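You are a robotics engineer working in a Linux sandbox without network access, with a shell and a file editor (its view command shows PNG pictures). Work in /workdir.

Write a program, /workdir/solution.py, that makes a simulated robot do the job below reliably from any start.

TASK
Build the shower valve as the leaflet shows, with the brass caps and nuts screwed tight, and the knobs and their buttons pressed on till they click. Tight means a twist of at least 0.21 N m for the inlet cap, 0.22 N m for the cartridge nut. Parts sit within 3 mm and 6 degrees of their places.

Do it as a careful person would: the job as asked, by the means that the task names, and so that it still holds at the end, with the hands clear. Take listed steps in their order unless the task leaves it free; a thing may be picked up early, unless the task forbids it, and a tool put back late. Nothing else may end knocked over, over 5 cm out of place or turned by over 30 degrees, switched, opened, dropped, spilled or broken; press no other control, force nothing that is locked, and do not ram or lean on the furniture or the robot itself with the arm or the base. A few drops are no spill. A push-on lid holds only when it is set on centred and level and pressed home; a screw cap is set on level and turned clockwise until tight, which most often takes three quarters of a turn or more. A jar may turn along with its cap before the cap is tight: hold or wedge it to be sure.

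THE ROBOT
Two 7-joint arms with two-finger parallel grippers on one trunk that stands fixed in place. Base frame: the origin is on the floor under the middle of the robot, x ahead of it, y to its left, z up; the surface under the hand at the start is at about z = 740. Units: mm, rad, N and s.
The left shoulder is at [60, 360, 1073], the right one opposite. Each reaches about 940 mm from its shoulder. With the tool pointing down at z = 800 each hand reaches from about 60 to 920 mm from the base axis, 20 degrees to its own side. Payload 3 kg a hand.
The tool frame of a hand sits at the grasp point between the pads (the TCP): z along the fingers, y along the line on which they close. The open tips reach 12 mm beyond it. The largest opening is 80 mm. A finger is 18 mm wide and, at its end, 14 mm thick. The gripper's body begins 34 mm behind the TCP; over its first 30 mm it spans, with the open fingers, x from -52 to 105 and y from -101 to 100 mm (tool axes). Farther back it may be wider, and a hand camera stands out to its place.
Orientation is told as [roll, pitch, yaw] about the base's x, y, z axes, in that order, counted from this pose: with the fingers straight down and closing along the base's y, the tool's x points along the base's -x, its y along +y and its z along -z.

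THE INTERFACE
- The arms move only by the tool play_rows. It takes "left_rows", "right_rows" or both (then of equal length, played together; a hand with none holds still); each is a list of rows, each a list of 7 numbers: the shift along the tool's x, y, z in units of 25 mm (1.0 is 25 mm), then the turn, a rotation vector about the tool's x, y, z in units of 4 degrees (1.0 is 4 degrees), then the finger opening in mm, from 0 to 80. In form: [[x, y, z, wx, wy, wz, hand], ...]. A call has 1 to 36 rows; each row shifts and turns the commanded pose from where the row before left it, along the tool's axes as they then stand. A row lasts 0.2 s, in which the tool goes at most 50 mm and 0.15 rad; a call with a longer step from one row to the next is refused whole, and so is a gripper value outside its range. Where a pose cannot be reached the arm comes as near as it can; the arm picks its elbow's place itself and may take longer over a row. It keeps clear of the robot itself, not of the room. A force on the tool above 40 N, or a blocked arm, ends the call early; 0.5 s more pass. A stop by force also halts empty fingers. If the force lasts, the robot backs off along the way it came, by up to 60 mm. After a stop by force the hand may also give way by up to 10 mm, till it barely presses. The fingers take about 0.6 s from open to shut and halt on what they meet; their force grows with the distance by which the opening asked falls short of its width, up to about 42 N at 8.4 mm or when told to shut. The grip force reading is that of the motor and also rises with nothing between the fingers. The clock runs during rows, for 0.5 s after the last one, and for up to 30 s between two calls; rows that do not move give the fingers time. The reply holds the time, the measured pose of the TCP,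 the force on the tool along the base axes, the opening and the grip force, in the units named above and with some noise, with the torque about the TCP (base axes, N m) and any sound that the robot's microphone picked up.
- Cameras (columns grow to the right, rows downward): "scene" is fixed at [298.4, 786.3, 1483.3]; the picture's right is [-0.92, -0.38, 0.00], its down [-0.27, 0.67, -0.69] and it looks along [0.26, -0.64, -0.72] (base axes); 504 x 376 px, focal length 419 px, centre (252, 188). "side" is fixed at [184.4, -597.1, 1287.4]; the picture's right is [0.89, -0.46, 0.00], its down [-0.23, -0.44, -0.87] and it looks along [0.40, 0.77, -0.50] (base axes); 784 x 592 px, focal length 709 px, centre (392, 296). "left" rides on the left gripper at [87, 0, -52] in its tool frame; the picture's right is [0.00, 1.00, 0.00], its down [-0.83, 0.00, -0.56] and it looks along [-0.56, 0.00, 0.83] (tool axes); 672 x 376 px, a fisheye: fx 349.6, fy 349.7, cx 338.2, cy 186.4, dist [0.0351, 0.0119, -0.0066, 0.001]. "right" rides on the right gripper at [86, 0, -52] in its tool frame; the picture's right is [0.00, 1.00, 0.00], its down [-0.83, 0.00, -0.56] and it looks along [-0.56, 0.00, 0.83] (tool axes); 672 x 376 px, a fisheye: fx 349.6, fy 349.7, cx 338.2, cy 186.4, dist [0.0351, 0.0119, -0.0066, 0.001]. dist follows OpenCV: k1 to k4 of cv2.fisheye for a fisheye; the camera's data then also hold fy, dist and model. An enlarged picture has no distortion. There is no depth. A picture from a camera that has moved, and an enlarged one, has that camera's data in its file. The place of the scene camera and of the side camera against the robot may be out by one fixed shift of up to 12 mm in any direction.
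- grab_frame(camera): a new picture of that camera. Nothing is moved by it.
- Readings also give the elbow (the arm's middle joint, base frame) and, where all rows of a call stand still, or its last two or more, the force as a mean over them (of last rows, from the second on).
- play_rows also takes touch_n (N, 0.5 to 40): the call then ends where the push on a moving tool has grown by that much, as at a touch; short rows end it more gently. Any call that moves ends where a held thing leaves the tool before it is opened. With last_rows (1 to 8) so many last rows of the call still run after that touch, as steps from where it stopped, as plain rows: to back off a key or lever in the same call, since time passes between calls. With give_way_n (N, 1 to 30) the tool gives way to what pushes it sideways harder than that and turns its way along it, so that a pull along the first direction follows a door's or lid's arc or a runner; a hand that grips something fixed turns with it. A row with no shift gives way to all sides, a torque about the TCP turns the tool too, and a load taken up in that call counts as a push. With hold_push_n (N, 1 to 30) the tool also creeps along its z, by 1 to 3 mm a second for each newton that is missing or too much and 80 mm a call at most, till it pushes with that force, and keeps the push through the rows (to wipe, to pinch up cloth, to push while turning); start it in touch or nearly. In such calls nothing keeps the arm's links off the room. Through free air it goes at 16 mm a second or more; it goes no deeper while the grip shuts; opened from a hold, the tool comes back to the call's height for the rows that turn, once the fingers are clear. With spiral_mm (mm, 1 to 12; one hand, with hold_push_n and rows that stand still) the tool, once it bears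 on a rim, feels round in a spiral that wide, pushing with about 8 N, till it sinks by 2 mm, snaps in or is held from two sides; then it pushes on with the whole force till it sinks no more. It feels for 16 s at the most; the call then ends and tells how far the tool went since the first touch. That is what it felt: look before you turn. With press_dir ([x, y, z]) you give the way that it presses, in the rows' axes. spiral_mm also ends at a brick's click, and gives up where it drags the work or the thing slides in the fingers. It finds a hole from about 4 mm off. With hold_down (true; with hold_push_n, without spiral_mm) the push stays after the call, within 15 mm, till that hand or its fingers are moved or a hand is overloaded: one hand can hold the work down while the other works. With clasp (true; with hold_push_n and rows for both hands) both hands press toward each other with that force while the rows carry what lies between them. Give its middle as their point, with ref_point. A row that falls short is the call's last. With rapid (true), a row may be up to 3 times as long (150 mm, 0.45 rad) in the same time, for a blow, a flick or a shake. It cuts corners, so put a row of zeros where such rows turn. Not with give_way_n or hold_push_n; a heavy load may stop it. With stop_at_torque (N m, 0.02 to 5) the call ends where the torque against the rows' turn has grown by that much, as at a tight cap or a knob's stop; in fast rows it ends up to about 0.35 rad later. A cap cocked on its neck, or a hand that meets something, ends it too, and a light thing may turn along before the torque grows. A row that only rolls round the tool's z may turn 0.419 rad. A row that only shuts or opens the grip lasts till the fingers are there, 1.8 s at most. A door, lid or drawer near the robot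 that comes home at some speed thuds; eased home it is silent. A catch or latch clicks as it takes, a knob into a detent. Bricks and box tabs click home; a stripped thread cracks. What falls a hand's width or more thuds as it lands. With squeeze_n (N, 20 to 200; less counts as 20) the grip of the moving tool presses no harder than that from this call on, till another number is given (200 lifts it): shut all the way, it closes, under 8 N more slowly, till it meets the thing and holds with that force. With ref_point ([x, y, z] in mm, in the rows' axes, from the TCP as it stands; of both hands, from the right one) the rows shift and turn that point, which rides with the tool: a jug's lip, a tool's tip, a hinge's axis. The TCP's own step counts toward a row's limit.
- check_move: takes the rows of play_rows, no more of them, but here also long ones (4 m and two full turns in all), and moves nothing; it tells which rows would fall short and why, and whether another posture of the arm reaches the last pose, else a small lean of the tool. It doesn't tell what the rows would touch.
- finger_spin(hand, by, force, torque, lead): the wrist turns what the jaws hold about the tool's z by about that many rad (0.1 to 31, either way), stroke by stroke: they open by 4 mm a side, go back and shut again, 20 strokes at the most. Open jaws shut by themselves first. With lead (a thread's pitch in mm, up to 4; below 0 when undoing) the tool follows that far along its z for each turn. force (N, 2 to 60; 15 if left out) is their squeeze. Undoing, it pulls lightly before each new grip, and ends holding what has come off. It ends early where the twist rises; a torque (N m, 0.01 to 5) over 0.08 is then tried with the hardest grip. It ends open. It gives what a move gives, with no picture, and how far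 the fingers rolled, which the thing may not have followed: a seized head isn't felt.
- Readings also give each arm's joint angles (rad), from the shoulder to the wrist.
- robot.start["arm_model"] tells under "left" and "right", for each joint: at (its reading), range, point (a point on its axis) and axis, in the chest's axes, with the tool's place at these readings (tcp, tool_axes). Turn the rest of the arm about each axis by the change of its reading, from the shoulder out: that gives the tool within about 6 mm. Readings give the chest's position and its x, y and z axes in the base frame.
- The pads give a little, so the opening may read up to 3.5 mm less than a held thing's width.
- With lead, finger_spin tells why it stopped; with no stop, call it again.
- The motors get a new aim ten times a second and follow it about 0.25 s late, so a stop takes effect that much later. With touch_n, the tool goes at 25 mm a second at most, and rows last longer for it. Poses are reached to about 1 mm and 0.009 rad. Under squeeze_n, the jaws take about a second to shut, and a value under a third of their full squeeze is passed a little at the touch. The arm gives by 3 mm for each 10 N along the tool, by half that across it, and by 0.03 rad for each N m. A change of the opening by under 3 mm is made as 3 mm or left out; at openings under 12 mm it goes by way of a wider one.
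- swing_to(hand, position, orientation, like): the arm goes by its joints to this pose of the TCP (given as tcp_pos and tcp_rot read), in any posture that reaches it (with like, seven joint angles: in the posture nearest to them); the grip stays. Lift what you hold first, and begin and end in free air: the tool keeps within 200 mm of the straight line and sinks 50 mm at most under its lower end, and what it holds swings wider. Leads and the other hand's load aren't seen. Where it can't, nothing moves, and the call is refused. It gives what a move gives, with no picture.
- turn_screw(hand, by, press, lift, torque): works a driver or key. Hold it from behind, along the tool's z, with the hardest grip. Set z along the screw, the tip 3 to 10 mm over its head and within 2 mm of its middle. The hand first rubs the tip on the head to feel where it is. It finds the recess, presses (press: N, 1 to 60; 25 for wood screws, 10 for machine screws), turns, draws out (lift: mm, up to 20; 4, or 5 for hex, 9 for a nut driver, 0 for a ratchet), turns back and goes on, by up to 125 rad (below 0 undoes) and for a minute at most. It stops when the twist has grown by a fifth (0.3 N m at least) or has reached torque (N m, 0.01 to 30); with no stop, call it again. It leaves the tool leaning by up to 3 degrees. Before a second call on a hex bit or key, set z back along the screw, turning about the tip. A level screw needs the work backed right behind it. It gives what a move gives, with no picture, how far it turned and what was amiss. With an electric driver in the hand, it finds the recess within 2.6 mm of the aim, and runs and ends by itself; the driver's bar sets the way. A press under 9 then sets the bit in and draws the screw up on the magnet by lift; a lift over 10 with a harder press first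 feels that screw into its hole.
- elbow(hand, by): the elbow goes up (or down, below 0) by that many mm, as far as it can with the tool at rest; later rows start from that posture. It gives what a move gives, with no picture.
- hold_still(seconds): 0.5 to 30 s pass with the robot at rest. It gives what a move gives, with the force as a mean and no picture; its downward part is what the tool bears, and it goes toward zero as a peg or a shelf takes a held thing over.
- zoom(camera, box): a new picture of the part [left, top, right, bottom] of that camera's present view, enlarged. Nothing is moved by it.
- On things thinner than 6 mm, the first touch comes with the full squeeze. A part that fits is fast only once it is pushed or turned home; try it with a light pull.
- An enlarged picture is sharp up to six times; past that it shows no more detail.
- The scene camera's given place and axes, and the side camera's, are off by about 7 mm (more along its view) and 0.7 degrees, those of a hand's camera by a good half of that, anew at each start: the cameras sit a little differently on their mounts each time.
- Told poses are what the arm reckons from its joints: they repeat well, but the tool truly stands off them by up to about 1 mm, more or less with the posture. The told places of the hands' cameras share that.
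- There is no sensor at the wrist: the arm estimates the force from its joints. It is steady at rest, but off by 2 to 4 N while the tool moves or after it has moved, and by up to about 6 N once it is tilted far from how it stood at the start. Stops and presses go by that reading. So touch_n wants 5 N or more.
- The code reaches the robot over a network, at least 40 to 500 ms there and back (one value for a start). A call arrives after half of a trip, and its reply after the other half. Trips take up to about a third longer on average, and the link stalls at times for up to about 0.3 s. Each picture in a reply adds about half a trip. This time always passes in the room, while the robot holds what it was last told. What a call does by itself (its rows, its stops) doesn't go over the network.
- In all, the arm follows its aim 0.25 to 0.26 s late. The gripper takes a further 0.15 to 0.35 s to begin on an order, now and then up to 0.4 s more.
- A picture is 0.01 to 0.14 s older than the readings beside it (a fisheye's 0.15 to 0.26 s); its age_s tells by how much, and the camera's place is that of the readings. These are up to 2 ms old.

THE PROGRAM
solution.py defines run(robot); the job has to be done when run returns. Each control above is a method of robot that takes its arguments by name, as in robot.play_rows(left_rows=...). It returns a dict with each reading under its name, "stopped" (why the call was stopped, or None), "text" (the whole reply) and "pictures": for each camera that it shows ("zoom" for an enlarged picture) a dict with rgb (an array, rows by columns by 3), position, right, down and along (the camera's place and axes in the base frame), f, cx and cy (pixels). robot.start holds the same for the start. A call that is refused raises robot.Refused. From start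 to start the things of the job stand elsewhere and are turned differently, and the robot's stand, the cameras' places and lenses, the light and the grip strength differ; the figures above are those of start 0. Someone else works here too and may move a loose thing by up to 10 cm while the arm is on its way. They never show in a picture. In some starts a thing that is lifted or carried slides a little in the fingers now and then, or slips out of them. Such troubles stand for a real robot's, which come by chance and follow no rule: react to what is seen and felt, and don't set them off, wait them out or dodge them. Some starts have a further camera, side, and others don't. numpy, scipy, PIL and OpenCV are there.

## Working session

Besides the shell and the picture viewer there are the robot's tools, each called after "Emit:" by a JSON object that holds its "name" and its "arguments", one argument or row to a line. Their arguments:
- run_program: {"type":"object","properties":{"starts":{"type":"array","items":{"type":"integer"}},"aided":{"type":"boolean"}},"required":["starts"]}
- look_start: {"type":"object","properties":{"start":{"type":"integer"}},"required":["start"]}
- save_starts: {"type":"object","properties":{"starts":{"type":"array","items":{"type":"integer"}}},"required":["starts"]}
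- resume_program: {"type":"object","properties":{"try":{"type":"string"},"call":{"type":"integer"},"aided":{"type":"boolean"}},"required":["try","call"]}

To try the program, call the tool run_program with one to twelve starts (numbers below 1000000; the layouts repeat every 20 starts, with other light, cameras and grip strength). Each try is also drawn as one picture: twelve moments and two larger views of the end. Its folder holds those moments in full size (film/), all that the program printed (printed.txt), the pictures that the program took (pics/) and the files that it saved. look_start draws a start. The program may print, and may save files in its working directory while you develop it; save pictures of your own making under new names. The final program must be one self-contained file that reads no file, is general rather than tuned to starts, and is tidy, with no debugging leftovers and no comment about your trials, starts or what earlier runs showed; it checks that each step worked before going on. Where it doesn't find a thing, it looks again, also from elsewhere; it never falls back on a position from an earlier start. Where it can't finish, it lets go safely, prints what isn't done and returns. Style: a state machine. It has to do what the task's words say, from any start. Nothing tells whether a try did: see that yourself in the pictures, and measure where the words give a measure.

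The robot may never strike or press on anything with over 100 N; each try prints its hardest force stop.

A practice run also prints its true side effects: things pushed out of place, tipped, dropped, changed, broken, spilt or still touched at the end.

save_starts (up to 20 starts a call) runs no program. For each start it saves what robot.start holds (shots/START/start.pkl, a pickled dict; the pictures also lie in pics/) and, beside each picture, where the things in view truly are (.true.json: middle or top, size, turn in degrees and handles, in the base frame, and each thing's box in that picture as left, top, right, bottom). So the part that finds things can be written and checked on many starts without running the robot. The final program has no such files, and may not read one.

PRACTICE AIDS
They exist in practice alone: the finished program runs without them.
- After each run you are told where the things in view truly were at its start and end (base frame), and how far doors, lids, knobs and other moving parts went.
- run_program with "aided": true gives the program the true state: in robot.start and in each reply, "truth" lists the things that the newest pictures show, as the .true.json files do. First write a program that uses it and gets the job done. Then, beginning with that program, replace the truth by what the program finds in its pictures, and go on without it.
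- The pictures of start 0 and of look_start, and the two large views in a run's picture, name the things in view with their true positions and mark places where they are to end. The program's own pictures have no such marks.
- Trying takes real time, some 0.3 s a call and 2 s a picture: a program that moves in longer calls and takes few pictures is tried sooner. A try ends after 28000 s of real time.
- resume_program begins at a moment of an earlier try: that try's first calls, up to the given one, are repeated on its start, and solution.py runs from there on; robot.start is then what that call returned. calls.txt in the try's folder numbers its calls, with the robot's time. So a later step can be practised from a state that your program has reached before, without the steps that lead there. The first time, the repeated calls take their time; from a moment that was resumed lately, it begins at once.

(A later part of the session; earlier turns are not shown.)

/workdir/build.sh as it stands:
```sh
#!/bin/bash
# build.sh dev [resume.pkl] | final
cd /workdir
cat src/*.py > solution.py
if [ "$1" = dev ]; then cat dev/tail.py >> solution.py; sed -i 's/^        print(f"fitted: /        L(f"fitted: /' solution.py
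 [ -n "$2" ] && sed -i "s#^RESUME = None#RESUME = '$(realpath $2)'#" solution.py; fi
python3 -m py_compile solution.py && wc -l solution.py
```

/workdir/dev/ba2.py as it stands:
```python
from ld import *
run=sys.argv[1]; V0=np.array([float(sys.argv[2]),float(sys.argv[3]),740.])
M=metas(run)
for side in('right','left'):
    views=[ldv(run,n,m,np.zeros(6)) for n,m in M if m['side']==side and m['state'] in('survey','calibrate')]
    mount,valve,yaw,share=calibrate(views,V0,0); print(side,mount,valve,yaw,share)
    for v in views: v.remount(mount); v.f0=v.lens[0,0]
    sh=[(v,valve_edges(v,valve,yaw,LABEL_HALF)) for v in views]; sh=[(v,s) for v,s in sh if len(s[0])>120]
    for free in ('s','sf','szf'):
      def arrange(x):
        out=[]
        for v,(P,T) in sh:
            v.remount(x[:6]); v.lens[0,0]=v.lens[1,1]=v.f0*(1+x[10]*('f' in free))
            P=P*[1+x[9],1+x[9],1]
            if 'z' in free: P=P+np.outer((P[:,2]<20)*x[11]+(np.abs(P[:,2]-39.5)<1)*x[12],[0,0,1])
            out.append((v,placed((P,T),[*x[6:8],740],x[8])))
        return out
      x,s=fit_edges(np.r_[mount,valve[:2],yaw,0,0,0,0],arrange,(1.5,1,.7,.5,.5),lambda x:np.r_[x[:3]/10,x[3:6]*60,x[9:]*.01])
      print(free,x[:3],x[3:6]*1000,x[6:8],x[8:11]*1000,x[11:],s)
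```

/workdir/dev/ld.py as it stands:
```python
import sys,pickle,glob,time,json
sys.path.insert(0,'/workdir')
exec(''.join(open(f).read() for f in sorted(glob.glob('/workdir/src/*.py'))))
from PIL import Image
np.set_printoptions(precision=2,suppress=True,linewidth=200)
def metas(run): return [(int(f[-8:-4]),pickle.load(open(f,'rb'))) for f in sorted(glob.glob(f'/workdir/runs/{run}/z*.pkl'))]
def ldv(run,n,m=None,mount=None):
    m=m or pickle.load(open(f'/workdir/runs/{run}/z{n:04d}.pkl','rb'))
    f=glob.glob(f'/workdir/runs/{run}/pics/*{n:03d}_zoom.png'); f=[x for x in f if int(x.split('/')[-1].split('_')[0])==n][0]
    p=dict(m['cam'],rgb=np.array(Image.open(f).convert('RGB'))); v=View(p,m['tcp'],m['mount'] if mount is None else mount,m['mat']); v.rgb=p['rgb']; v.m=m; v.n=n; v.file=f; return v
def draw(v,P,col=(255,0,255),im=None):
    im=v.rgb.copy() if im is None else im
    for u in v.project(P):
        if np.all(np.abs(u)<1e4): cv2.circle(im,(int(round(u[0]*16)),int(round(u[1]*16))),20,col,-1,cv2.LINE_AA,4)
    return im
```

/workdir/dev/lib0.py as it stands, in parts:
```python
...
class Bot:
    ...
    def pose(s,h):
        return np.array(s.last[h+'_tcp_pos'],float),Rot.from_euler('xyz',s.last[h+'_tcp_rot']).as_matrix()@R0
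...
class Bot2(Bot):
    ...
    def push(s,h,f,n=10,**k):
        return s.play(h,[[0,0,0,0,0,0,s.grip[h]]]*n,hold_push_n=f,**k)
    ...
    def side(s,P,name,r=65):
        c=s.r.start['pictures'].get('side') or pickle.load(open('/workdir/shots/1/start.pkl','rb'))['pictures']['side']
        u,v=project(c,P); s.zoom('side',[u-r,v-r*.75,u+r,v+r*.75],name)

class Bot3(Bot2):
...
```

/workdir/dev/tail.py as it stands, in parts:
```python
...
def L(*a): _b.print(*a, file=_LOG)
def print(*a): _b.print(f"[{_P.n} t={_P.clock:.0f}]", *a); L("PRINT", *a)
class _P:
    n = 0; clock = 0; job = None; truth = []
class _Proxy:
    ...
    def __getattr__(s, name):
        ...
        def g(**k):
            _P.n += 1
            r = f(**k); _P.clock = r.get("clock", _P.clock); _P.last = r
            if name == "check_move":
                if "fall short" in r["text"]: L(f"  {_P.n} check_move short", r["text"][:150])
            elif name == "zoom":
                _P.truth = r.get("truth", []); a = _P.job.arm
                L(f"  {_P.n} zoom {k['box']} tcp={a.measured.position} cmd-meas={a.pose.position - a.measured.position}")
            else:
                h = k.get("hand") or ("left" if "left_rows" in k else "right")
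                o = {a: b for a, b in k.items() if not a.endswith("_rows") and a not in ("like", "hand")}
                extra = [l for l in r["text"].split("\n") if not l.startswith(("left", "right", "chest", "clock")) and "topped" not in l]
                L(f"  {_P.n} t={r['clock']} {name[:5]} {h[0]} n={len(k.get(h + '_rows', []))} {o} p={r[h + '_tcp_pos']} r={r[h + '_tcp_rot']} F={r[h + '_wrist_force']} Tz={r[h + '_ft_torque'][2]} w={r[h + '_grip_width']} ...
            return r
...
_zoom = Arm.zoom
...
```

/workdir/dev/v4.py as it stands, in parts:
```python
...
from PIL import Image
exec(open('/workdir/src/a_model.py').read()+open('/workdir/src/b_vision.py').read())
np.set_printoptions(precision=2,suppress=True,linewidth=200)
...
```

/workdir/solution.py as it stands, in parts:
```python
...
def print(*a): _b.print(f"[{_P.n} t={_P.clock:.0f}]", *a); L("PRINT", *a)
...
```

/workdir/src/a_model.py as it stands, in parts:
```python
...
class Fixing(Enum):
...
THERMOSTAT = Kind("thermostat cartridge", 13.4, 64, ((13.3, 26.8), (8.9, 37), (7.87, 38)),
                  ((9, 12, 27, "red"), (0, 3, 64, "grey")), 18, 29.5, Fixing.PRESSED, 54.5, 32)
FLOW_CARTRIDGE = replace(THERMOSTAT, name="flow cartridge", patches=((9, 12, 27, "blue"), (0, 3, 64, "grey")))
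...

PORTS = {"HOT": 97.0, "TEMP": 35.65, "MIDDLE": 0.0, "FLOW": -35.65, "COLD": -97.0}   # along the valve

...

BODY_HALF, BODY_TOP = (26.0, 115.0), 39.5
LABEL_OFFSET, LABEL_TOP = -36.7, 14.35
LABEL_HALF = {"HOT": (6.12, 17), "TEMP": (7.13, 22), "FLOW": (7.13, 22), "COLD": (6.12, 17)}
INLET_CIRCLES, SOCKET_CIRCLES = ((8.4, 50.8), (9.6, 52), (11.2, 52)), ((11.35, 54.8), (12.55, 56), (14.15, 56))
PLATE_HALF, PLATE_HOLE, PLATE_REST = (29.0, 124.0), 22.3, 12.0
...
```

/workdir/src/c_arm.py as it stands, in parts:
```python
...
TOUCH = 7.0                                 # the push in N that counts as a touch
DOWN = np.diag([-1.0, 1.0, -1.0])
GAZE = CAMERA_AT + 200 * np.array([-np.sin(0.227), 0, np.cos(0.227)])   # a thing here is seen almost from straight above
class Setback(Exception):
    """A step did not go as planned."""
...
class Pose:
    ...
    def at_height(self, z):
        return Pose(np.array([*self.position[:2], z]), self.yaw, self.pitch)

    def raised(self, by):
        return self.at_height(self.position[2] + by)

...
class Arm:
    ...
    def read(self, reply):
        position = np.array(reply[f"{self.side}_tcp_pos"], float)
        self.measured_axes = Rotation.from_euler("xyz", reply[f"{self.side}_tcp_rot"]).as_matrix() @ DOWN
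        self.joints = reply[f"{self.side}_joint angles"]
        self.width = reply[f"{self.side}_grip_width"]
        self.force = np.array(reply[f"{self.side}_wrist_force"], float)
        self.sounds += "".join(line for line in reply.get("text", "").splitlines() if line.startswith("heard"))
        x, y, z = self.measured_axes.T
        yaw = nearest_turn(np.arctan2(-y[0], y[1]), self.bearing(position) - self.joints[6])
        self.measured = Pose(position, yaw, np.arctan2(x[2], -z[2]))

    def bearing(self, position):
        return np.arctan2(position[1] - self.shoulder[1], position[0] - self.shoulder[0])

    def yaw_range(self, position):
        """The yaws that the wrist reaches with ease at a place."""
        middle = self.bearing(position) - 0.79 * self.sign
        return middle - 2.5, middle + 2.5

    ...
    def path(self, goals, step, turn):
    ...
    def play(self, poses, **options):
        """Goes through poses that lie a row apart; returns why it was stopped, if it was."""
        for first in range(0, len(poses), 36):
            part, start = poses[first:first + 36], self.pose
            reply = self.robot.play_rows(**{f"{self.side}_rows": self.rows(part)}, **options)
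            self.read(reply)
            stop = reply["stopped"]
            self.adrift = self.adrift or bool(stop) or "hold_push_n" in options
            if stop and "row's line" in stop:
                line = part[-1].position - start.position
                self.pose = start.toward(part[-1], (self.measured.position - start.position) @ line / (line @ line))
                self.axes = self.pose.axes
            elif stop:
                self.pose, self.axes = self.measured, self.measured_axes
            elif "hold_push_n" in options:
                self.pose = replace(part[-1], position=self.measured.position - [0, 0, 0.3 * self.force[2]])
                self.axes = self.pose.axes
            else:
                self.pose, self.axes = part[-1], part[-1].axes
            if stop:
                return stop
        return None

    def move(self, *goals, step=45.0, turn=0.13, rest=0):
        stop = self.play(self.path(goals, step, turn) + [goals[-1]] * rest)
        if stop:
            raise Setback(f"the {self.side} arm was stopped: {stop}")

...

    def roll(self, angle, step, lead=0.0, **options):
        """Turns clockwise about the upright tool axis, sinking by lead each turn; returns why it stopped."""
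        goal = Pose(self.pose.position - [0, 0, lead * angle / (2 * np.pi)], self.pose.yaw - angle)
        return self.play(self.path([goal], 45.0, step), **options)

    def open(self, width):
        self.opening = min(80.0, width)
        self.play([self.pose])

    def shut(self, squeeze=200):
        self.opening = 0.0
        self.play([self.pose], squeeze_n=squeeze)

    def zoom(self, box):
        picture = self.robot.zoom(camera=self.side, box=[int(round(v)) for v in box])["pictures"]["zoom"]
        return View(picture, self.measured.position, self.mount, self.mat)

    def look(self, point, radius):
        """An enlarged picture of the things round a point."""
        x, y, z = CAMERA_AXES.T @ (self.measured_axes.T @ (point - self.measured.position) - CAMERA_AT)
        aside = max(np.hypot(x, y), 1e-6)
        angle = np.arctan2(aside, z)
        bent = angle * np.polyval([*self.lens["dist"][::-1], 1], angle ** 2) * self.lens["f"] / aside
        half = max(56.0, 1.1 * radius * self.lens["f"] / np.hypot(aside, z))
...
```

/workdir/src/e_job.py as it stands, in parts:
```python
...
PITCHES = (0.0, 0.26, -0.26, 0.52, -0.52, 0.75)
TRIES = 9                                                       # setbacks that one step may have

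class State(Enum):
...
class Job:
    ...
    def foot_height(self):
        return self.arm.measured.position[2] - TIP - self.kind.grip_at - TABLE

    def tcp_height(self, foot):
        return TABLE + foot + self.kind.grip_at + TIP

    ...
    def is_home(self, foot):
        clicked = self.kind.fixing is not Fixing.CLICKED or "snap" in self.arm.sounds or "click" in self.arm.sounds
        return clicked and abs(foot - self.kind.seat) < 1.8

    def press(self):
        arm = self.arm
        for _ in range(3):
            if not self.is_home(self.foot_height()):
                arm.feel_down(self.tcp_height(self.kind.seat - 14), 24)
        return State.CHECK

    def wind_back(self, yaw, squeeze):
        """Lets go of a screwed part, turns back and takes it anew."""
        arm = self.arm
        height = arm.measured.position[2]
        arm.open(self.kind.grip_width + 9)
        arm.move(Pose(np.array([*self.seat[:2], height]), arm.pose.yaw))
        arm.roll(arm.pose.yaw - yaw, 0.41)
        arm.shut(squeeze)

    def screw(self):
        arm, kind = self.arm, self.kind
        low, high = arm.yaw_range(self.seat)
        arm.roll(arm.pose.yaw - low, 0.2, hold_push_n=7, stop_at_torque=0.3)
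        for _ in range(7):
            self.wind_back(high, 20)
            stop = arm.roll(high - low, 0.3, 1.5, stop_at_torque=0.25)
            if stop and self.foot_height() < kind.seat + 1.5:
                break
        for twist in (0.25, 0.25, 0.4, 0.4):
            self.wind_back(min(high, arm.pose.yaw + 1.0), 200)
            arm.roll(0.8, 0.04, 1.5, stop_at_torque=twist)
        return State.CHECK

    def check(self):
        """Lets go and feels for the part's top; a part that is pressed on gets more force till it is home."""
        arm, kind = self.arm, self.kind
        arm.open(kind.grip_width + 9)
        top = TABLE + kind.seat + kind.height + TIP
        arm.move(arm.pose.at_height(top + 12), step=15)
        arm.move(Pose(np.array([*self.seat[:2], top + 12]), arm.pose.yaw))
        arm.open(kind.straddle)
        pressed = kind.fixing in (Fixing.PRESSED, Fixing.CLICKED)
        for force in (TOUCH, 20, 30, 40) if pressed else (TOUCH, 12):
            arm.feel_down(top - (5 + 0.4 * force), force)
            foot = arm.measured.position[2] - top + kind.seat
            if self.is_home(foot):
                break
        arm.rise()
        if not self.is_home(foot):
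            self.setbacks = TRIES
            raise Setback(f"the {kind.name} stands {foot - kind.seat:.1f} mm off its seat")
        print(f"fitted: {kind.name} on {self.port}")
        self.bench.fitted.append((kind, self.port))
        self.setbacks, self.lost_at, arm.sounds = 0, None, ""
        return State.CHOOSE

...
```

```bash
cd /workdir && head -12 runs/023_start1/calls.txt | cut -c1-150; ls runs/023_start1/pics | grep zoom.png | head -5; ls runs/023_start1/z0*.pkl | head -5; tail -2 runs/023_start1/calls.txt | cut -c1-100
python3 - <<'EOF'
s=open('/workdir/dev/ld.py').read()
s=s.replace("""f=glob.glob(f'/workdir/runs/{run}/pics/*{n:03d}_zoom.png'); f=[x for x in f if int(x.split('/')[-1].split('_')[0])==n][0]""","""F=sorted(glob.glob(f'/workdir/runs/{run}/pics/*_zoom.png'),key=lambda x:int(x.split('/')[-1].split('_')[0])); Z=sorted(glob.glob(f'/workdir/runs/{run}/z*.pkl')); f=F[len(F)-len(Z)+Z.index(f'/workdir/runs/{run}/z{n:04d}.pkl')]""")
open('/workdir/dev/ld.py','w').write(s)
EOF
cd dev; python3 ba2.py 023_start1 480 0
```

```text
1 3.0 s play_rows
2 3.1 s check_move
3 6.3 s play_rows
4 6.3 s zoom
5 6.5 s check_move
6 8.7 s play_rows
7 8.7 s zoom
8 8.9 s check_move
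9 11.1 s play_rows
10 11.1 s zoom
11 11.3 s check_move
12 13.4 s play_rows
005_zoom.png
008_zoom.png
011_zoom.png
015_zoom.png
018_zoom.png
runs/023_start1/z0004.pkl
runs/023_start1/z0007.pkl
runs/023_start1/z0010.pkl
runs/023_start1/z0013.pkl
runs/023_start1/z0016.pkl
343 533.2 s play_rows
344 536.8 s play_rows
right [ 1.73 -3.12 -0.8  -0.   -0.    0.  ] [479.88  -0.64 740.  ] -0.0014135125592451478 0.6743533811156124
s [ 1.98 -2.8  -2.29] [ 0.99 -0.33  0.27] [480.08  -0.37] [-1.2   8.42  0.  ] [0. 0.] 0.7362363919129082
sf [ 2.14 -2.82 -2.65] [ 1.02 -0.24 -0.28] [480.08  -0.34] [-0.51  8.89  1.3 ] [0. 0.] 0.7362363919129082
szf [ 2.12 -2.85 -2.71] [ 0.87 -0.15  0.02] [480.07  -0.37] [-0.82  8.24  1.53] [0.18 0.4 ] 0.7387247278382582
left [-5.43 -1.98  2.74 -0.   -0.   -0.  ] [479.99   0.64 740.  ] 0.001689053516094008 0.7033398821218074
s [-5.3  -2.26  1.13] [-1.84 -0.08 -0.02] [480.15   0.26] [-0.32  8.89  0.  ] [0. 0.] 0.7796442687747036
sf [-5.28 -2.25  1.09] [-1.83 -0.05  0.05] [480.14   0.26] [-0.37  8.9   0.19] [0. 0.] 0.7796442687747036
szf [-5.28 -2.27  1.09] [-1.91 -0.14  0.14] [480.14   0.25] [-0.47  8.94 -0.02] [0.04 0.27] 0.7806324110671937
```

```bash
cd /workdir && python3 - <<'EOF'
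s=open('src/a_model.py').read()
s=s.replace('"HOT": 97.0, "TEMP": 35.65, "MIDDLE": 0.0, "FLOW": -35.65, "COLD": -97.0','"HOT": 98.0, "TEMP": 36.0, "MIDDLE": 0.0, "FLOW": -36.0, "COLD": -98.0')
s=s.replace("(26.0, 115.0), 39.5","(26.2, 116.1), 40.0").replace("-36.7, 14.35","-37.05, 14.6").replace('(6.12, 17)','(6.2, 17.15)').replace('(7.13, 22)','(7.2, 22.2)')
s=s.replace("((8.4, 50.8), (9.6, 52), (11.2, 52)), ((11.35, 54.8), (12.55, 56), (14.15, 56))","((8.5, 50.8), (9.7, 52), (11.3, 52)), ((11.45, 54.8), (12.65, 56), (14.25, 56))")
open('src/a_model.py','w').write(s)
s=open('src/c_arm.py').read()
s=s.replace("self.bearing(position) - self.joints[6]","self.bearing(position) + self.sign * self.joints[6]")
open('src/c_arm.py','w').write(s)
EOF
cat > dev/x1.py <<'EOF'
def run(robot):
    import sys; out=sys.stdout; sys.stdout=open('log.txt','w')
    b=Bot3(robot); h='right'; b.grip[h]=0; P=(480,36)
    def T(tag):
        r=b.last; print(tag,r[h+'_tcp_pos'],r[h+'_tcp_rot'],r[h+'_wrist_force'],r[h+'_ft_torque'],file=out)
        print('    ',[(t['centre'],t['tilt'],t['foot_top_z']) for t in robot.grab_frame(camera='side')['truth'] if 'thermo' in t['name']],file=out)
    T('start')
    for f in(10,20,30,30):
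        b.push(h,f); T(f)
    b.side((*P,810),'tc',45)
    p,R=b.cmd[h]
    b.roll(h,.3,step=.1); T('roll'); b.roll(h,-.3,step=.1); T('roll')
    b.push(h,30); T(30)
    sys.stdout=out
EOF
cat dev/lib0.py dev/x1.py > solution.py
```

```text
(no output)
```

Emit:
{"name": "resume_program", "arguments": {
  "try": "023_start1",
  "call": 330,
  "aided": true
}}

```text
start 1: the program ran to its end; ended at 530 s after 16 calls; force stops 3, the hardest at 40 N; side effects: hk core0 is still touched; picture: runs/024_start1/film.png
truly, at the start (base frame, mm): check valve middle [552.0, 359.0, 750.0], turned -109.0 degrees; gauze strainer middle [419.0, 411.0, 747.0], turned 30.0 degrees; check valve middle [417.0, -254.0, 750.0], turned 114.0 degrees; gauze strainer middle [582.0, -144.0, 747.0], turned -61.0 degrees; thermostat cartridge middle [634.0, -177.0, 772.0], turned 103.0 degrees; chrome sleeve middle [427.0, 205.0, 760.0], turned 53.0 degrees; flow cartridge middle [624.0, 37.0, 772.0], turned 92.0 degrees; chrome sleeve middle [469.0, -358.0, 760.0], turned -172.0 degrees; trim plate middle [615.0, 200.0, 754.0], turned -90.0 degrees; stop ring middle [346.0, -245.0, 745.0], turned -19.0 degrees; inlet cap middle [358.0, 130.0, 753.0], turned 93.0 degrees; inlet cap middle [355.0, -57.0, 753.0], turned -169.0 degrees; cartridge nut middle [340.0, 0.0, 748.0], turned 6.0 degrees; black knob middle [526.0, 163.0, 753.0], turned -6.0 degrees; red knob button middle [347.0, -322.0, 748.0], turned -130.0 degrees; cartridge nut middle [578.0, -212.0, 748.0], turned -107.0 degrees
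truly, at the end (base frame, mm): check valve middle [480.0, 98.0, 790.0], turned -109.0 degrees; gauze strainer middle [480.0, 98.0, 799.0], turned 30.0 degrees; check valve middle [480.0, -97.0, 790.0], turned 113.0 degrees; gauze strainer middle [480.0, -98.0, 800.0], turned -76.0 degrees; thermostat cartridge middle [481.0, 36.0, 804.0], turned 103.0 degrees; chrome sleeve middle [427.0, 205.0, 760.0], turned 53.0 degrees; flow cartridge middle [624.0, 37.0, 772.0], turned 92.0 degrees; chrome sleeve middle [469.0, -358.0, 760.0], turned -172.0 degrees; trim plate middle [615.0, 200.0, 754.0], turned -90.0 degrees; stop ring middle [346.0, -245.0, 745.0], turned -19.0 degrees; inlet cap middle [480.0, 98.0, 796.0], turned 116.0 degrees; inlet cap middle [480.0, -98.0, 797.0], turned -61.0 degrees; cartridge nut middle [340.0, 0.0, 748.0], turned 6.0 degrees; black knob middle [526.0, 163.0, 753.0], turned -6.0 degrees; red knob button middle [347.0, -322.0, 748.0], turned -130.0 degrees; cartridge nut middle [578.0, -212.0, 748.0], turned -107.0 degrees
start [480.9, 36.8, 818.4] [-0.002, -0.002, 1.573] [2.8, 0.7, 0.2] [0.08, -0.04, 0.06]
     [([481.0, 38.0, 810.0], 5, [777.0, 843.0])]
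10 [480.9, 36.8, 818.4] [-0.002, -0.002, 1.573] [-1.3, -0.5, 9.6] [0.04, 0.03, 0.08]
     [([481.0, 38.0, 810.0], 5, [777.0, 843.0])]
20 [480.9, 36.7, 818.2] [-0.002, -0.006, 1.572] [-3.7, -5.2, 20.0] [0.04, 0.08, 0.09]
     [([481.0, 38.0, 810.0], 4, [776.0, 843.0])]
30 [480.7, 36.2, 812.1] [-0.002, -0.005, 1.574] [-7.0, -8.4, 29.1] [0.09, 0.16, -0.11]
     [([481.0, 37.0, 804.0], 3, [772.0, 837.0])]
30 [480.6, 36.2, 811.9] [-0.004, -0.005, 1.574] [-7.1, -8.4, 29.2] [0.09, 0.13, -0.14]
     [([481.0, 37.0, 804.0], 2, [772.0, 837.0])]
roll [480.2, 36.0, 811.3] [-0.002, -0.003, 1.281] [-9.0, -7.9, 29.3] [0.07, 0.19, 0.41]
     [([480.0, 37.0, 804.0], 0, [772.0, 836.0])]
roll [480.6, 35.6, 811.2] [-0.002, -0.003, 1.558] [-7.9, -9.0, 28.9] [-0.03, 0.53, -0.19]
     [([481.0, 36.0, 804.0], 0, [772.0, 836.0])]
30 [480.6, 35.7, 811.1] [-0.002, -0.004, 1.566] [-8.0, -9.0, 29.1] [-0.05, 0.47, 0.0]
     [([481.0, 36.0, 804.0], 0, [772.0, 836.0])]
```

```bash
cd /workdir && python3 - <<'EOF'
s=open('src/c_arm.py').read()
s=s.replace('''                self.pose = replace(part[-1], position=self.measured.position - [0, 0, 0.3 * self.force[2]])
''','''                self.pose = self.measured if "spiral_mm" in options else part[-1]
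                self.pose = self.pose.at_height(self.measured.position[2] - GIVE * self.force[2])
''')
s=s.replace('''DOWN = np.diag''','''GIVE = 0.3                                  # mm for each N along the tool, and half of it across
DOWN = np.diag''')
s=s.replace('''    def roll(self''','''    def push(self, force, twist=0.0):
        """Pushes down with a force, twisting to and fro, and yields to what it last felt from the side."""
        middle = replace(self.pose, position=self.pose.position + self.force * [GIVE / 2, GIVE / 2, 0])
        turns = [replace(middle, yaw=middle.yaw + turn) for turn in (twist, -twist, 0)]
        self.play(self.path(turns, 45.0, 0.12) + [middle] * 5, hold_push_n=force)

    def roll(self''')
s=s.replace('''    def shut(self, squeeze=200):
        self.opening = 0.0
        self.play([self.pose], squeeze_n=squeeze)
''','''    def shut(self, squeeze=200):
        """Shuts the fingers, and again if their meeting with a fixed thing stopped them."""
        self.opening = 0.0
        for _ in range(3):
            if not self.play([self.pose], squeeze_n=squeeze):
                break

    def release(self, width):
        """Stops pushing, then opens."""
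        if self.force[2] > 5:
            self.play([self.pose.raised(GIVE * self.force[2])])
        self.open(width)
        self.pose = self.pose.at_height(self.measured.position[2])
''')
open('src/c_arm.py','w').write(s)

s=open('src/a_model.py').read()
s=s.replace("18, 29.5, Fixing","18, 28.7, Fixing")
open('src/a_model.py','w').write(s)

s=open('src/e_job.py').read()
a=s.index('    def press(self):'); b=s.index('    def check(self):')
s=s[:a]+'''    def press(self):
        """Twisting keeps a cartridge from jamming in its bore; a knob or a button goes on straight."""
        for force in (14, 24, 30, 30, 30):
            self.arm.push(force, 0.3 if self.kind.fixing is Fixing.PRESSED else 0.0)
            if force == 30 and self.is_home(self.foot_height()):
                break
        return State.CHECK

    def wind_back(self, yaw, squeeze):
        """Lets go of a screwed part, turns back and takes it anew."""
        arm, kind = self.arm, self.kind
        held_at = arm.measured.at_height(max(arm.measured.position[2], self.tcp_height(kind.seat))).position
        arm.release(kind.grip_width + 9)
        arm.roll(arm.pose.yaw - yaw, 0.41)
        arm.move(replace(arm.pose, position=arm.pose.position + (held_at - arm.measured.position) * [0.6, 0.6, 1]))
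        arm.open(kind.grip_width + 2)
        arm.shut(squeeze)

    def tighten(self):
        """Turns on slowly with the hardest grip; returns whether the part held against the twist that is asked."""
        arm = self.arm
        low, high = arm.yaw_range(self.seat)
        for twist, angle in ((0.25, 0.5), (0.38, 0.8), (0.25, 0.4)):
            self.wind_back((low + high) / 2, 200)
            stop = arm.roll(angle, 0.04, PITCH, stop_at_torque=twist)
            if twist < 0.3 and "torque" not in (stop or ""):
                return False
        return True

    def screw(self):
        arm = self.arm
        low, high = arm.yaw_range(self.seat)
        arm.roll(arm.pose.yaw - low, 0.2, hold_push_n=7, stop_at_torque=0.3)
        for stroke in range(8):
            self.wind_back(high, 24)
            stop = arm.roll(high - low, 0.3, PITCH, stop_at_torque=0.25)
            if (stop or stroke >= 3) and self.tighten():
                return State.CHECK
        raise Setback(f"the {self.kind.name} does not get tight")

'''+s[b:]
s=s.replace("PITCHES","LEANS").replace("TRIES = 9 ","PITCH = 1.5                                                     # of the threads\nTRIES = 9 ")
s=s.replace('''        arm.open(kind.grip_width + 9)
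        top =''','''        arm.release(kind.grip_width + 9)
        top =''')
open('src/e_job.py','w').write(s)
s=open('dev/tail.py').read()
s=s.replace('''and "topped" not in l]''','''and "topped" not in l and "stops so far" not in l]''').replace('''(r["stopped"] or "")[:170]''','''(r["stopped"] or "").replace("the force on the tool changed by as much as was asked", "TOUCH").split("; the comm")[0].replace("stopped in ", "")[:170]''')
s=s.replace('''def print(*a): _b.print(f"[{_P.n} t={_P.clock:.0f}]", *a); L("PRINT", *a)''','''def print(*a):
    L("PRINT", *a)
    if not str(a[0]).startswith("not done"): _b.print(f"[{_P.n}]", *(str(x)[:150] for x in a))''')
open('dev/tail.py','w').write(s)
EOF
./build.sh dev
```

```text
1261 solution.py
```

Emit:
{"name": "run_program", "arguments": {
  "starts": [1,2],
  "aided": true
}}

```text
start 1: the program ran to its end; ended at 1143 s after 761 calls; force stops 0; side effects: none; picture: runs/025_start1/film.png
truly, at the start (base frame, mm): check valve middle [552.0, 359.0, 750.0], turned -109.0 degrees; gauze strainer middle [419.0, 411.0, 747.0], turned 30.0 degrees; check valve middle [417.0, -254.0, 750.0], turned 114.0 degrees; gauze strainer middle [582.0, -144.0, 747.0], turned -61.0 degrees; thermostat cartridge middle [634.0, -177.0, 772.0], turned 103.0 degrees; chrome sleeve middle [427.0, 205.0, 760.0], turned 53.0 degrees; flow cartridge middle [624.0, 37.0, 772.0], turned 92.0 degrees; chrome sleeve middle [469.0, -358.0, 760.0], turned -172.0 degrees; trim plate middle [615.0, 200.0, 754.0], turned -90.0 degrees; stop ring middle [346.0, -245.0, 745.0], turned -19.0 degrees; inlet cap middle [358.0, 130.0, 753.0], turned 93.0 degrees; inlet cap middle [355.0, -57.0, 753.0], turned -169.0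 degrees; cartridge nut middle [340.0, 0.0, 748.0], turned 6.0 degrees; black knob middle [526.0, 163.0, 753.0], turned -6.0 degrees; red knob button middle [347.0, -322.0, 748.0], turned -130.0 degrees; cartridge nut middle [578.0, -212.0, 748.0], turned -107.0 degrees
truly, at the end (base frame, mm): check valve middle [480.0, 98.0, 790.0], turned -109.0 degrees; gauze strainer middle [480.0, 98.0, 799.0], turned 30.0 degrees; check valve middle [481.0, -98.0, 790.0], turned 113.0 degrees; gauze strainer middle [481.0, -97.0, 799.0], turned -77.0 degrees; thermostat cartridge middle [481.0, 36.0, 804.0], turned 107.0 degrees; chrome sleeve middle [480.0, 37.0, 800.0], turned 53.0 degrees; flow cartridge middle [481.0, -36.0, 804.0], turned 99.0 degrees; chrome sleeve middle [480.0, -36.0, 800.0], turned -172.0 degrees; trim plate middle [350.0, 208.0, 742.0], turned -90.0 degrees; stop ring middle [347.0, -245.0, 745.0], turned -19.0 degrees; inlet cap middle [480.0, 98.0, 796.0], turned 116.0 degrees; inlet cap middle [480.0, -98.0, 796.0], turned -168.0 degrees; cartridge nut middle [480.0, 36.0, 794.0], turned 15.0 degrees; black knob middle [526.0, 163.0, 753.0], turned -6.0 degrees; red knob button middle [347.0, -322.0, 748.0], turned -130.0 degrees; cartridge nut middle [480.0, -36.0, 794.0], turned -76.0 degrees
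[268] PICK: the fingers did not find the inlet cap
[281] PICK: the inlet cap is no longer where it was
[302] ALIGN: the inlet cap has slid in the fingers
[600] ALIGN: the seat of the trim plate is not to be seen
[610] PICK: the trim plate is no longer where it was
[624] PICK: the trim plate is no longer where it was
[645] ALIGN: the trim plate has slid in the fingers
[663] ALIGN: the seat of the trim plate is not to be seen
[681] ALIGN: the seat of the trim plate is not to be seen
[699] ALIGN: the seat of the trim plate is not to be seen
[717] ALIGN: the seat of the trim plate is not to be seen
[735] ALIGN: the seat of the trim plate is not to be seen
[753] ALIGN: the seat of the trim plate is not to be seen
fitted 12 calls 761 clock 1143.3

start 2: the program ran to its end; ended at 1194 s after 746 calls; force stops 0; side effects: none; picture: runs/025_start2/film.png
truly, at the start (base frame, mm): check valve middle [463.0, -67.0, 750.0], turned 128.0 degrees; gauze strainer middle [585.0, 338.0, 747.0], turned -5.0 degrees; check valve middle [414.0, -89.0, 750.0], turned 93.0 degrees; gauze strainer middle [465.0, -172.0, 747.0], turned 116.0 degrees; thermostat cartridge middle [442.0, -380.0, 772.0], turned 144.0 degrees; chrome sleeve middle [487.0, 147.0, 760.0], turned 0.0 degrees; flow cartridge middle [708.0, -94.0, 772.0], turned -31.0 degrees; chrome sleeve middle [663.0, -202.0, 760.0], turned -119.0 degrees; trim plate middle [715.0, 200.0, 754.0], turned -90.0 degrees; stop ring middle [677.0, -376.0, 745.0], turned 50.0 degrees; inlet cap middle [419.0, 102.0, 753.0], turned -153.0 degrees; inlet cap middle [520.0, -318.0, 753.0], turned -80.0 degrees; cartridge nut middle [566.0, 243.0, 748.0], turned 141.0 degrees; black knob middle [735.0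, 21.0, 753.0], turned -2.0 degrees; red knob button middle [542.0, -242.0, 748.0], turned 75.0 degrees; cartridge nut middle [461.0, -232.0, 748.0], turned 145.0 degrees
truly, at the end (base frame, mm): check valve middle [581.0, 98.0, 790.0], turned 84.0 degrees; gauze strainer middle [581.0, 98.0, 799.0], turned -6.0 degrees; check valve middle [580.0, -98.0, 790.0], turned 93.0 degrees; gauze strainer middle [580.0, -98.0, 799.0], turned 132.0 degrees; thermostat cartridge middle [580.0, 36.0, 804.0], turned 147.0 degrees; chrome sleeve middle [580.0, 36.0, 800.0], turned -30.0 degrees; flow cartridge middle [581.0, -36.0, 804.0], turned -63.0 degrees; chrome sleeve middle [581.0, -36.0, 800.0], turned -120.0 degrees; trim plate middle [431.0, 1.0, 742.0], turned -90.0 degrees; stop ring middle [677.0, -376.0, 745.0], turned 50.0 degrees; inlet cap middle [580.0, 98.0, 796.0], turned -142.0 degrees; inlet cap middle [580.0, -98.0, 796.0], turned -38.0 degrees; cartridge nut middle [580.0, 36.0, 794.0], turned 149.0 degrees; black knob middle [735.0, 21.0, 753.0], turned -2.0 degrees; red knob button middle [542.0, -242.0, 748.0], turned 75.0 degrees; cartridge nut middle [580.0, -36.0, 794.0], turned 173.0 degrees
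[576] ALIGN: the seat of the trim plate is not to be seen
[594] ALIGN: the seat of the trim plate is not to be seen
[612] ALIGN: the seat of the trim plate is not to be seen
[630] ALIGN: the seat of the trim plate is not to be seen
[648] ALIGN: the seat of the trim plate is not to be seen
[666] ALIGN: the seat of the trim plate is not to be seen
[684] ALIGN: the seat of the trim plate is not to be seen
[702] ALIGN: the trim plate has slid in the fingers
[720] ALIGN: the trim plate has slid in the fingers
[738] ALIGN: the trim plate has slid in the fingers
fitted 12 calls 746 clock 1193.7
```

```bash
cd /workdir; cat > dev/sum.sh <<'EOF'
#!/bin/bash
grep -v "zoom\|^  [0-9]* t=\|^CHOOSE\|^PICK\|^ALIGN\|^INSERT\|^CHECK\|^PRESS\|^SCREW" /workdir/runs/$1/log.txt | sed 's/array(//g; s/  */ /g; s/\([0-9]\.[0-9][0-9]\)[0-9]*/\1/g' | cut -c1-${2:-170}
EOF
chmod +x dev/sum.sh; dev/sum.sh 025_start1 | head -150
```

```text
SURVEY 0 call 0
CALIBRATE 0 call 74
 calibrate 19 [ 1.78 -2.86 -2.83] [ 1.76 0.61 -2.32] [480.07 -0.27 740. ] 1.97 0.73
 calibrate 19 [-5.42 -1.96 0.87] [-0.66 0.75 0.04] [480.12 0.18 740. ] -0.39 0.79
 loose [('trim plat', [615., 200.])), ('cartridge', [ 578., -212.])), ('chrome sl', [427., 206.])), ('chrome kn', [623., -21.])), ('cartridge', [340., 0.])), ('gauze str'
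 check valve left [551.67 359.33 740. ] yaw -1.57 pitch 0.00 gap 27 cpu 1.0
 match [-0.27 -0.03 0. ] 0.88
 pinpoint check valve ([551.4, 359.3, 740. ]), 0.0) truth-found ([ 0.6, -0.3, -0.5]), 0, -109.0, [740.0, 761.0])
 held check valve [0.04 1.29] truth-exp ([ 0.4 , -0.47, 1.7 ]), 0, -109.0, [740.0, 761.0])
 held check valve [0.04 1.44] truth-exp ([0.1 , 0.33, 1. ]), 0, -109.0, [899.0, 920.0])
 match [-0.01 0.43 0. ] 0.94
fitted: check valve on HOT
 check valve right [ 417. -253.8 740. ] yaw 1.57 pitch 0.00 gap 21 cpu 0.6
 match [-0.17 -0.23 0. ] 0.83
 pinpoint check valve ([ 416.83, -254.03, 740. ]), 0.0) truth-found ([ 0.17, 0.03, -0.5 ]), 0, 114.0, [740.0, 761.0])
 held check valve [ 0.09 -1.31] truth-exp ([-0.06, 0.11, -1.4 ]), 0, 114.0, [740.0, 761.0])
 held check valve [ 0.09 -1.26] truth-exp ([ 0.27, 0. , -1.4 ]), 0, 114.0, [900.0, 921.0])
 match [-0.16 -0.55 0. ] 0.93
fitted: check valve on COLD
 gauze strainer left [418.2 410.8 740. ] yaw -1.57 pitch 0.00 gap 49 cpu 1.0
 match [1.2 0.3 0. ] 0.66
 pinpoint gauze strainer ([419.4, 411.1, 740. ]), 0.0) truth-found ([-0.4, -0.1, -0.5]), 0, 30.0, [740.0, 755.0])
 held gauze strainer [0.15 0.88] truth-exp ([ 0.42, -0. , 0.7 ]), 0, 30.0, [740.0, 755.0])
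 held gauze strainer [0.04 0.94] truth-exp ([-0.08, -0.1 , 0.3 ]), 0, 30.0, [920.0, 935.0])
 match [0.11 0.55 0. ] 0.93
fitted: gauze strainer on HOT
 gauze strainer right [ 581.14 -143.71 740. ] yaw 1.83 pitch 0.00 gap 9 cpu 0.6
 match [ 1.08 -0.43 0. ] 0.70
 pinpoint gauze strainer ([ 582.23, -144.15, 740. ]), 0.0) truth-found ([-0.23, 0.15, -0.5 ]), 0, -61.0, [740.0, 755.0])
 held gauze strainer [ 0.04 -1.02] truth-exp ([-0.33, 0.59, -0.6 ]), 0, -61.0, [740.0, 755.0])
 held gauze strainer [ 0.09 -1.02] truth-exp ([ 0. , 0.48, -1.3 ]), 0, -76.0, [919.0, 935.0])
 match [ 0.13 -0.23 0. ] 0.68
fitted: gauze strainer on COLD
 inlet cap left [358.13 130.53 740. ] yaw 0.79 pitch 0.00 gap 16 cpu 1.6
 match [-0.1 -0.38 0. ] 0.62
 pinpoint inlet cap ([358.04, 130.15, 740. ]), 0.0) truth-found ([-0.04, -0.15, -0.5 ]), 0, 93.0, [740.0, 767.0])
 held inlet cap [0.04 0.64] truth-exp ([ 1.19, 1.29, -0.1 ]), 0, 93.0, [740.0, 767.0])
 held inlet cap [0.04 0.64] truth-exp ([ 0.47, 1.11, -0.2 ]), 0, 114.0, [903.0, 930.0])
 match [-0.01 0.06 0. ] 0.96
fitted: inlet cap on HOT
 inlet cap right [354.93 -56.93 740. ] yaw 2.36 pitch 0.00 gap 16 cpu 0.7
 match [0.64 0.3 0. ] 0.60
 pinpoint inlet cap ([355.58, -56.63, 740. ]), 0.0) truth-found ([-0.58, -0.37, -0.5 ]), 0, -169.0, [740.0, 767.0])
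PRINT PICK: the fingers did not find the inlet cap
RECOVER 5 call 268
SEARCH 5 call 269
 loose [('trim plat', [615., 200.])), ('chrome sl', [427., 206.])), ('chrome kn', [623., -21.])), ('blue knob', [494., 233.])), ('chrome sl', [ 468., -357.])), ('red knob
 inlet cap right [ 551.33 -200. 740. ] yaw 2.62 pitch 0.00 gap 10 cpu 0.5
 match [-3.14 -3.65 0. ] 0.0
 pinpoint inlet cap None truth-found ([-252.33, 109. , -0.5 ]), 0, -167.0, [740.0, 767.0])
PRINT PICK: the inlet cap is no longer where it was
RECOVER 5 call 281
SEARCH 5 call 282
 loose [('trim plat', [615., 200.])), ('chrome sl', [427., 206.])), ('blue knob', [494., 233.])), ('chrome sl', [ 468., -357.])), ('red knob ', [ 347., -322.])), ('flow c
 inlet cap right [298.8 -91.2 740. ] yaw 3.93 pitch 0.00 gap 42 cpu 0.7
 match [0.48 0.13 0. ] 0.64
 pinpoint inlet cap ([299.28, -91.07, 740. ]), 0.0) truth-found ([-0.28, 0.07, -0.5 ]), 0, -167.0, [740.0, 767.0])
 held inlet cap [-0.56 0.95] truth-exp ([0.92, 1.26, 1.7 ]), 0, -167.0, [740.0, 767.0])
 held inlet cap [0.78 1.02] truth-exp ([1.32, 0.8 , 0.8 ]), 0, -171.0, [904.0, 931.0])
PRINT ALIGN: the inlet cap has slid in the fingers
RECOVER 5 call 302
SET_ASIDE 5 call 303
 inlet cap right [ 382. -128. 740.] yaw 2.88 pitch 0.00 gap 16 cpu 0.6
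 match [-0.64 0.49 0. ] 0.56
 pinpoint inlet cap ([ 381.36, -127.51, 740. ]), 0.0) truth-found ([-0.36, 0.51, -0.5 ]), 0, 133.0, [740.0, 767.0])
 held inlet cap [0.24 0.34] truth-exp ([-0.17, 0.69, -0.3 ]), 0, 133.0, [740.0, 767.0])
 held inlet cap [0.26 0.44] truth-exp ([0.68, 0.73, 0.7 ]), 0, -171.0, [904.0, 931.0])
 match [-0.86 -0.3 0. ] 0.58
fitted: inlet cap on COLD
 thermostat cartridge right [ 632.13 -177.47 740. ] yaw 1.57 pitch 0.00 gap 17 cpu 0.5
 match [ 1.34 -0.14 0. ] 0.65
 pinpoint thermostat cartridge ([ 633.47, -177.61, 740. ]), 0.0) truth-found ([0.53, 0.61, 0. ]), 0, 103.0, [740.0, 804.0])
 held thermostat cartridge [0.15 0.74] truth-exp ([0.42, 0.58, 0.2 ]), 0, 103.0, [740.0, 804.0])
 held thermostat cartridge [0.15 0.74] truth-exp ([ 0.5 , -0.12, 0.5 ]), 0, 103.0, [874.0, 938.0])
 match [ 0.3 -0.53 0. ] 0.89
fitted: thermostat cartridge on TEMP
 flow cartridge right [623.1 37.4 740. ] yaw 1.57 pitch 0.00 gap 26 cpu 0.6
 match [ 0.82 -0.19 0. ] 0.68
 pinpoint flow cartridge ([623.92, 37.21, 740. ]), 0.0) truth-found ([ 0.08, -0.21, 0. ]), 0, 92.0, [740.0, 804.0])
 held flow cartridge [0.15 0.74] truth-exp ([-0.5, 0.1, 0.2]), 0, 92.0, [740.0, 804.0])
 held flow cartridge [0.15 0.74] truth-exp ([0. , 0.4, 0.4]), 0, 92.0, [874.0, 938.0])
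 match [ 0.44 -0.25 0. ] 0.95
fitted: flow cartridge on FLOW
 cartridge nut right [339.87 -0. 740. ] yaw 3.93 pitch 0.00 gap 19 cpu 1.3
 match [0.48 0.3 0. ] 0.68
 pinpoint cartridge nut ([340.34, 0.3 , 740. ]), 0.0) truth-found ([-0.34, -0.3 , -0.5 ]), 0, 6.0, [740.0, 757.0])
 held cartridge nut [0.15 0.58] truth-exp ([-0.12, 0.62, 0.8 ]), 0, 6.0, [740.0, 757.0])
 held cartridge nut [-0.08 0.65] truth-exp ([-0.35, 0.52, 0.4 ]), 0, 13.0, [908.0, 926.0])
 match [ 0.1 -0.22 0. ] 0.92
fitted: cartridge nut on TEMP
 cartridge nut right [ 577.87 -212.27 740. ] yaw 3.40 pitch 0.00 gap 14 cpu 0.5
 match [0.02 0.18 0. ] 0.56
 pinpoint cartridge nut ([ 577.89, -212.09, 740. ]), 0.0) truth-found ([ 0.11, 0.09, -0.5 ]), 0, -107.0, [740.0, 757.0])
 held cartridge nut [0.15 0.09] truth-exp ([0.52, 0.08, 0.4 ]), 0, -107.0, [740.0, 757.0])
 held cartridge nut [0.04 0.15] truth-exp ([-0.14, -0.11, 0.2 ]), 0, -76.0, [908.0, 925.0])
 match [ 0.15 -0.36 0. ] 0.88
fitted: cartridge nut on FLOW
 chrome sleeve right [427.1 205.7 740. ] yaw 1.57 pitch 0.00 gap 16 cpu 1.1
 match [ 0.45 -0.69 0. ] 0.67
 pinpoint chrome sleeve ([427.55, 205.01, 740. ]), 0.0) truth-found ([-0.55, -0.01, 0. ]), 0, 53.0, [740.0, 780.0])
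 held chrome sleeve [0.09 0.24] truth-exp ([ 0.08, 0.88, -0.2 ]), 0, 53.0, [740.0, 780.0])
 held chrome sleeve [0.09 0.24] truth-exp ([ 0.18, 1.08, -0.4 ]), 0, 53.0, [891.0, 931.0])
 match [-0.05 -0.38 0. ] 0.90
fitted: chrome sleeve on TEMP
 chrome sleeve right [ 468.27 -357.2 740. ] yaw 1.57 pitch 0.00 gap 50 cpu 0.5
 match [ 0.47 -0.81 0. ] 0.63
 pinpoint chrome sleeve ([ 468.73, -358.01, 740. ]), 0.0) truth-found ([0.27, 0.01, 0. ]), 0, -172.0, [740.0, 780.0])
 held chrome sleeve [ 0.04 -0.21] truth-exp ([-0.42, -0.5 , -0.1 ]), 0, -172.0, [740.0, 780.0])
 held chrome sleeve [ 0.04 -0.21] truth-exp ([ 0.08, -0.82, -0.4 ]), 0, -172.0, [891.0, 931.0])
 match [ 0.22 -0.36 0. ] 0.76
fitted: chrome sleeve on FLOW
 trim plate left [615. 200. 752.] yaw -1.57 pitch 0.00 gap 20 cpu 0.0
 match [0.27 0.15 0. ] 0.62
 pinpoint trim plate ([615.27, 200.16, 752. ]), np.float64(-7.53e-06)) truth-found ([-0.27, -0.16, -0.5 ]), 0, -90.0, [752.0, 757.0])
 held trim plate [ 0.15 -1.52] truth-exp ([ 0.59, 0.11, -0.6 ]), 0, -90.0, [752.0, 757.0])
 held trim plate [ 0.12 -1.26] truth-exp ([-0.11, -0.09, -1.2 ]), 0, -90.0, [947.0, 952.0])
 match [ 0.14 -0.11 0. ] 0.25
PRINT ALIGN: the seat of the trim plate is not to be seen
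RECOVER 12 call 600
SET_ASIDE 12 call 601
 trim plate left [ 334. -128. 740.] yaw -1.57 pitch 0.00 gap 18 cpu 0.1
 match [ 2.74 -1.73 0. ] 0.43
 pinpoint trim plate None truth-found ([ 3. , -1. , 5.5]), 2, -90.0, [740.0, 755.0])
PRINT PICK: the trim plate is no longer where it was
RECOVER 12 call 610
SEARCH 12 call 611
 loose [('blue knob', [494., 233.])), ('black kno', [526., 163.])), ('chrome kn', [623., -21.])), ('trim plat', [ 335., -131.])), ('red knob ', [ 348., -322.]))] missing 
 trim plate right [ 335.06 -131. 752. ] yaw 1.59 pitch 0.00 gap 17 cpu 0.0
 match [ 2.92 -1.5 0. ] 0.33
 pinpoint trim plate None truth-found ([ 1.94, 2. , -6.5 ]), 2, -90.0, [740.0, 755.0])
PRINT PICK: the trim plate is no longer where it was
RECOVER 12 call 624
SEARCH 12 call 625
 loose [('blue knob', [494., 233.])), ('black kno', [526., 163.])), ('chrome kn', [623., -21.])), ('trim plat', [ 336., -131.])), ('red knob ', [ 348., -322.]))] missing 
 trim plate right [ 335.52 -131.01 752. ] yaw 1.59 pitch 0.00 gap 16 cpu 0.0
 match [ 2.97 -1.73 0. ] 0.36
 pinpoint trim plate ([ 338.41, -132.71, 752. ]), np.float64(0.01)) truth-found ([-1.41, 3.71, -6.5 ]), 2, -90.0, [740.0, 755.0])
 held trim plate [ 0.69 -4.22] truth-exp ([-0.01, 4.61, -4.4 ]), 2, -90.0, [740.0, 755.0])
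 held trim plate None truth-exp ([ 0.69, 4.72, -5. ]), 2, -90.0, [934.0, 950.0])
PRINT ALIGN: the trim plate has slid in the fingers
RECOVER 12 call 645
SET_ASIDE 12 call 646
 trim plate right [350. 208. 740.] yaw 1.58 pitch 0.00 gap 33 cpu 0.0
 match [0.47 2.37 0. ] 0.42
 pinpoint trim plate ([350.19, 211.75, 740. ]), np.float64(0.00)) truth-found ([-0.19, 0.25, -0.5 ]), 0, -90.0, [740.0, 745.0])
 held trim plate [ 0.01 -1.05] truth-exp ([ 0.1 , -0.89, 0.3 ]), 0, -90.0, [740.0, 745.0])
 held trim plate [ 0.04 -0.91] truth-exp ([-0. , -0.29, 0.3 ]), 0, -90.0, [939.0, 944.0])
 match [-0.17 1.35 0. ] 0.21
PRINT ALIGN: the seat of the trim plate is not to be seen
RECOVER 12 call 663
```

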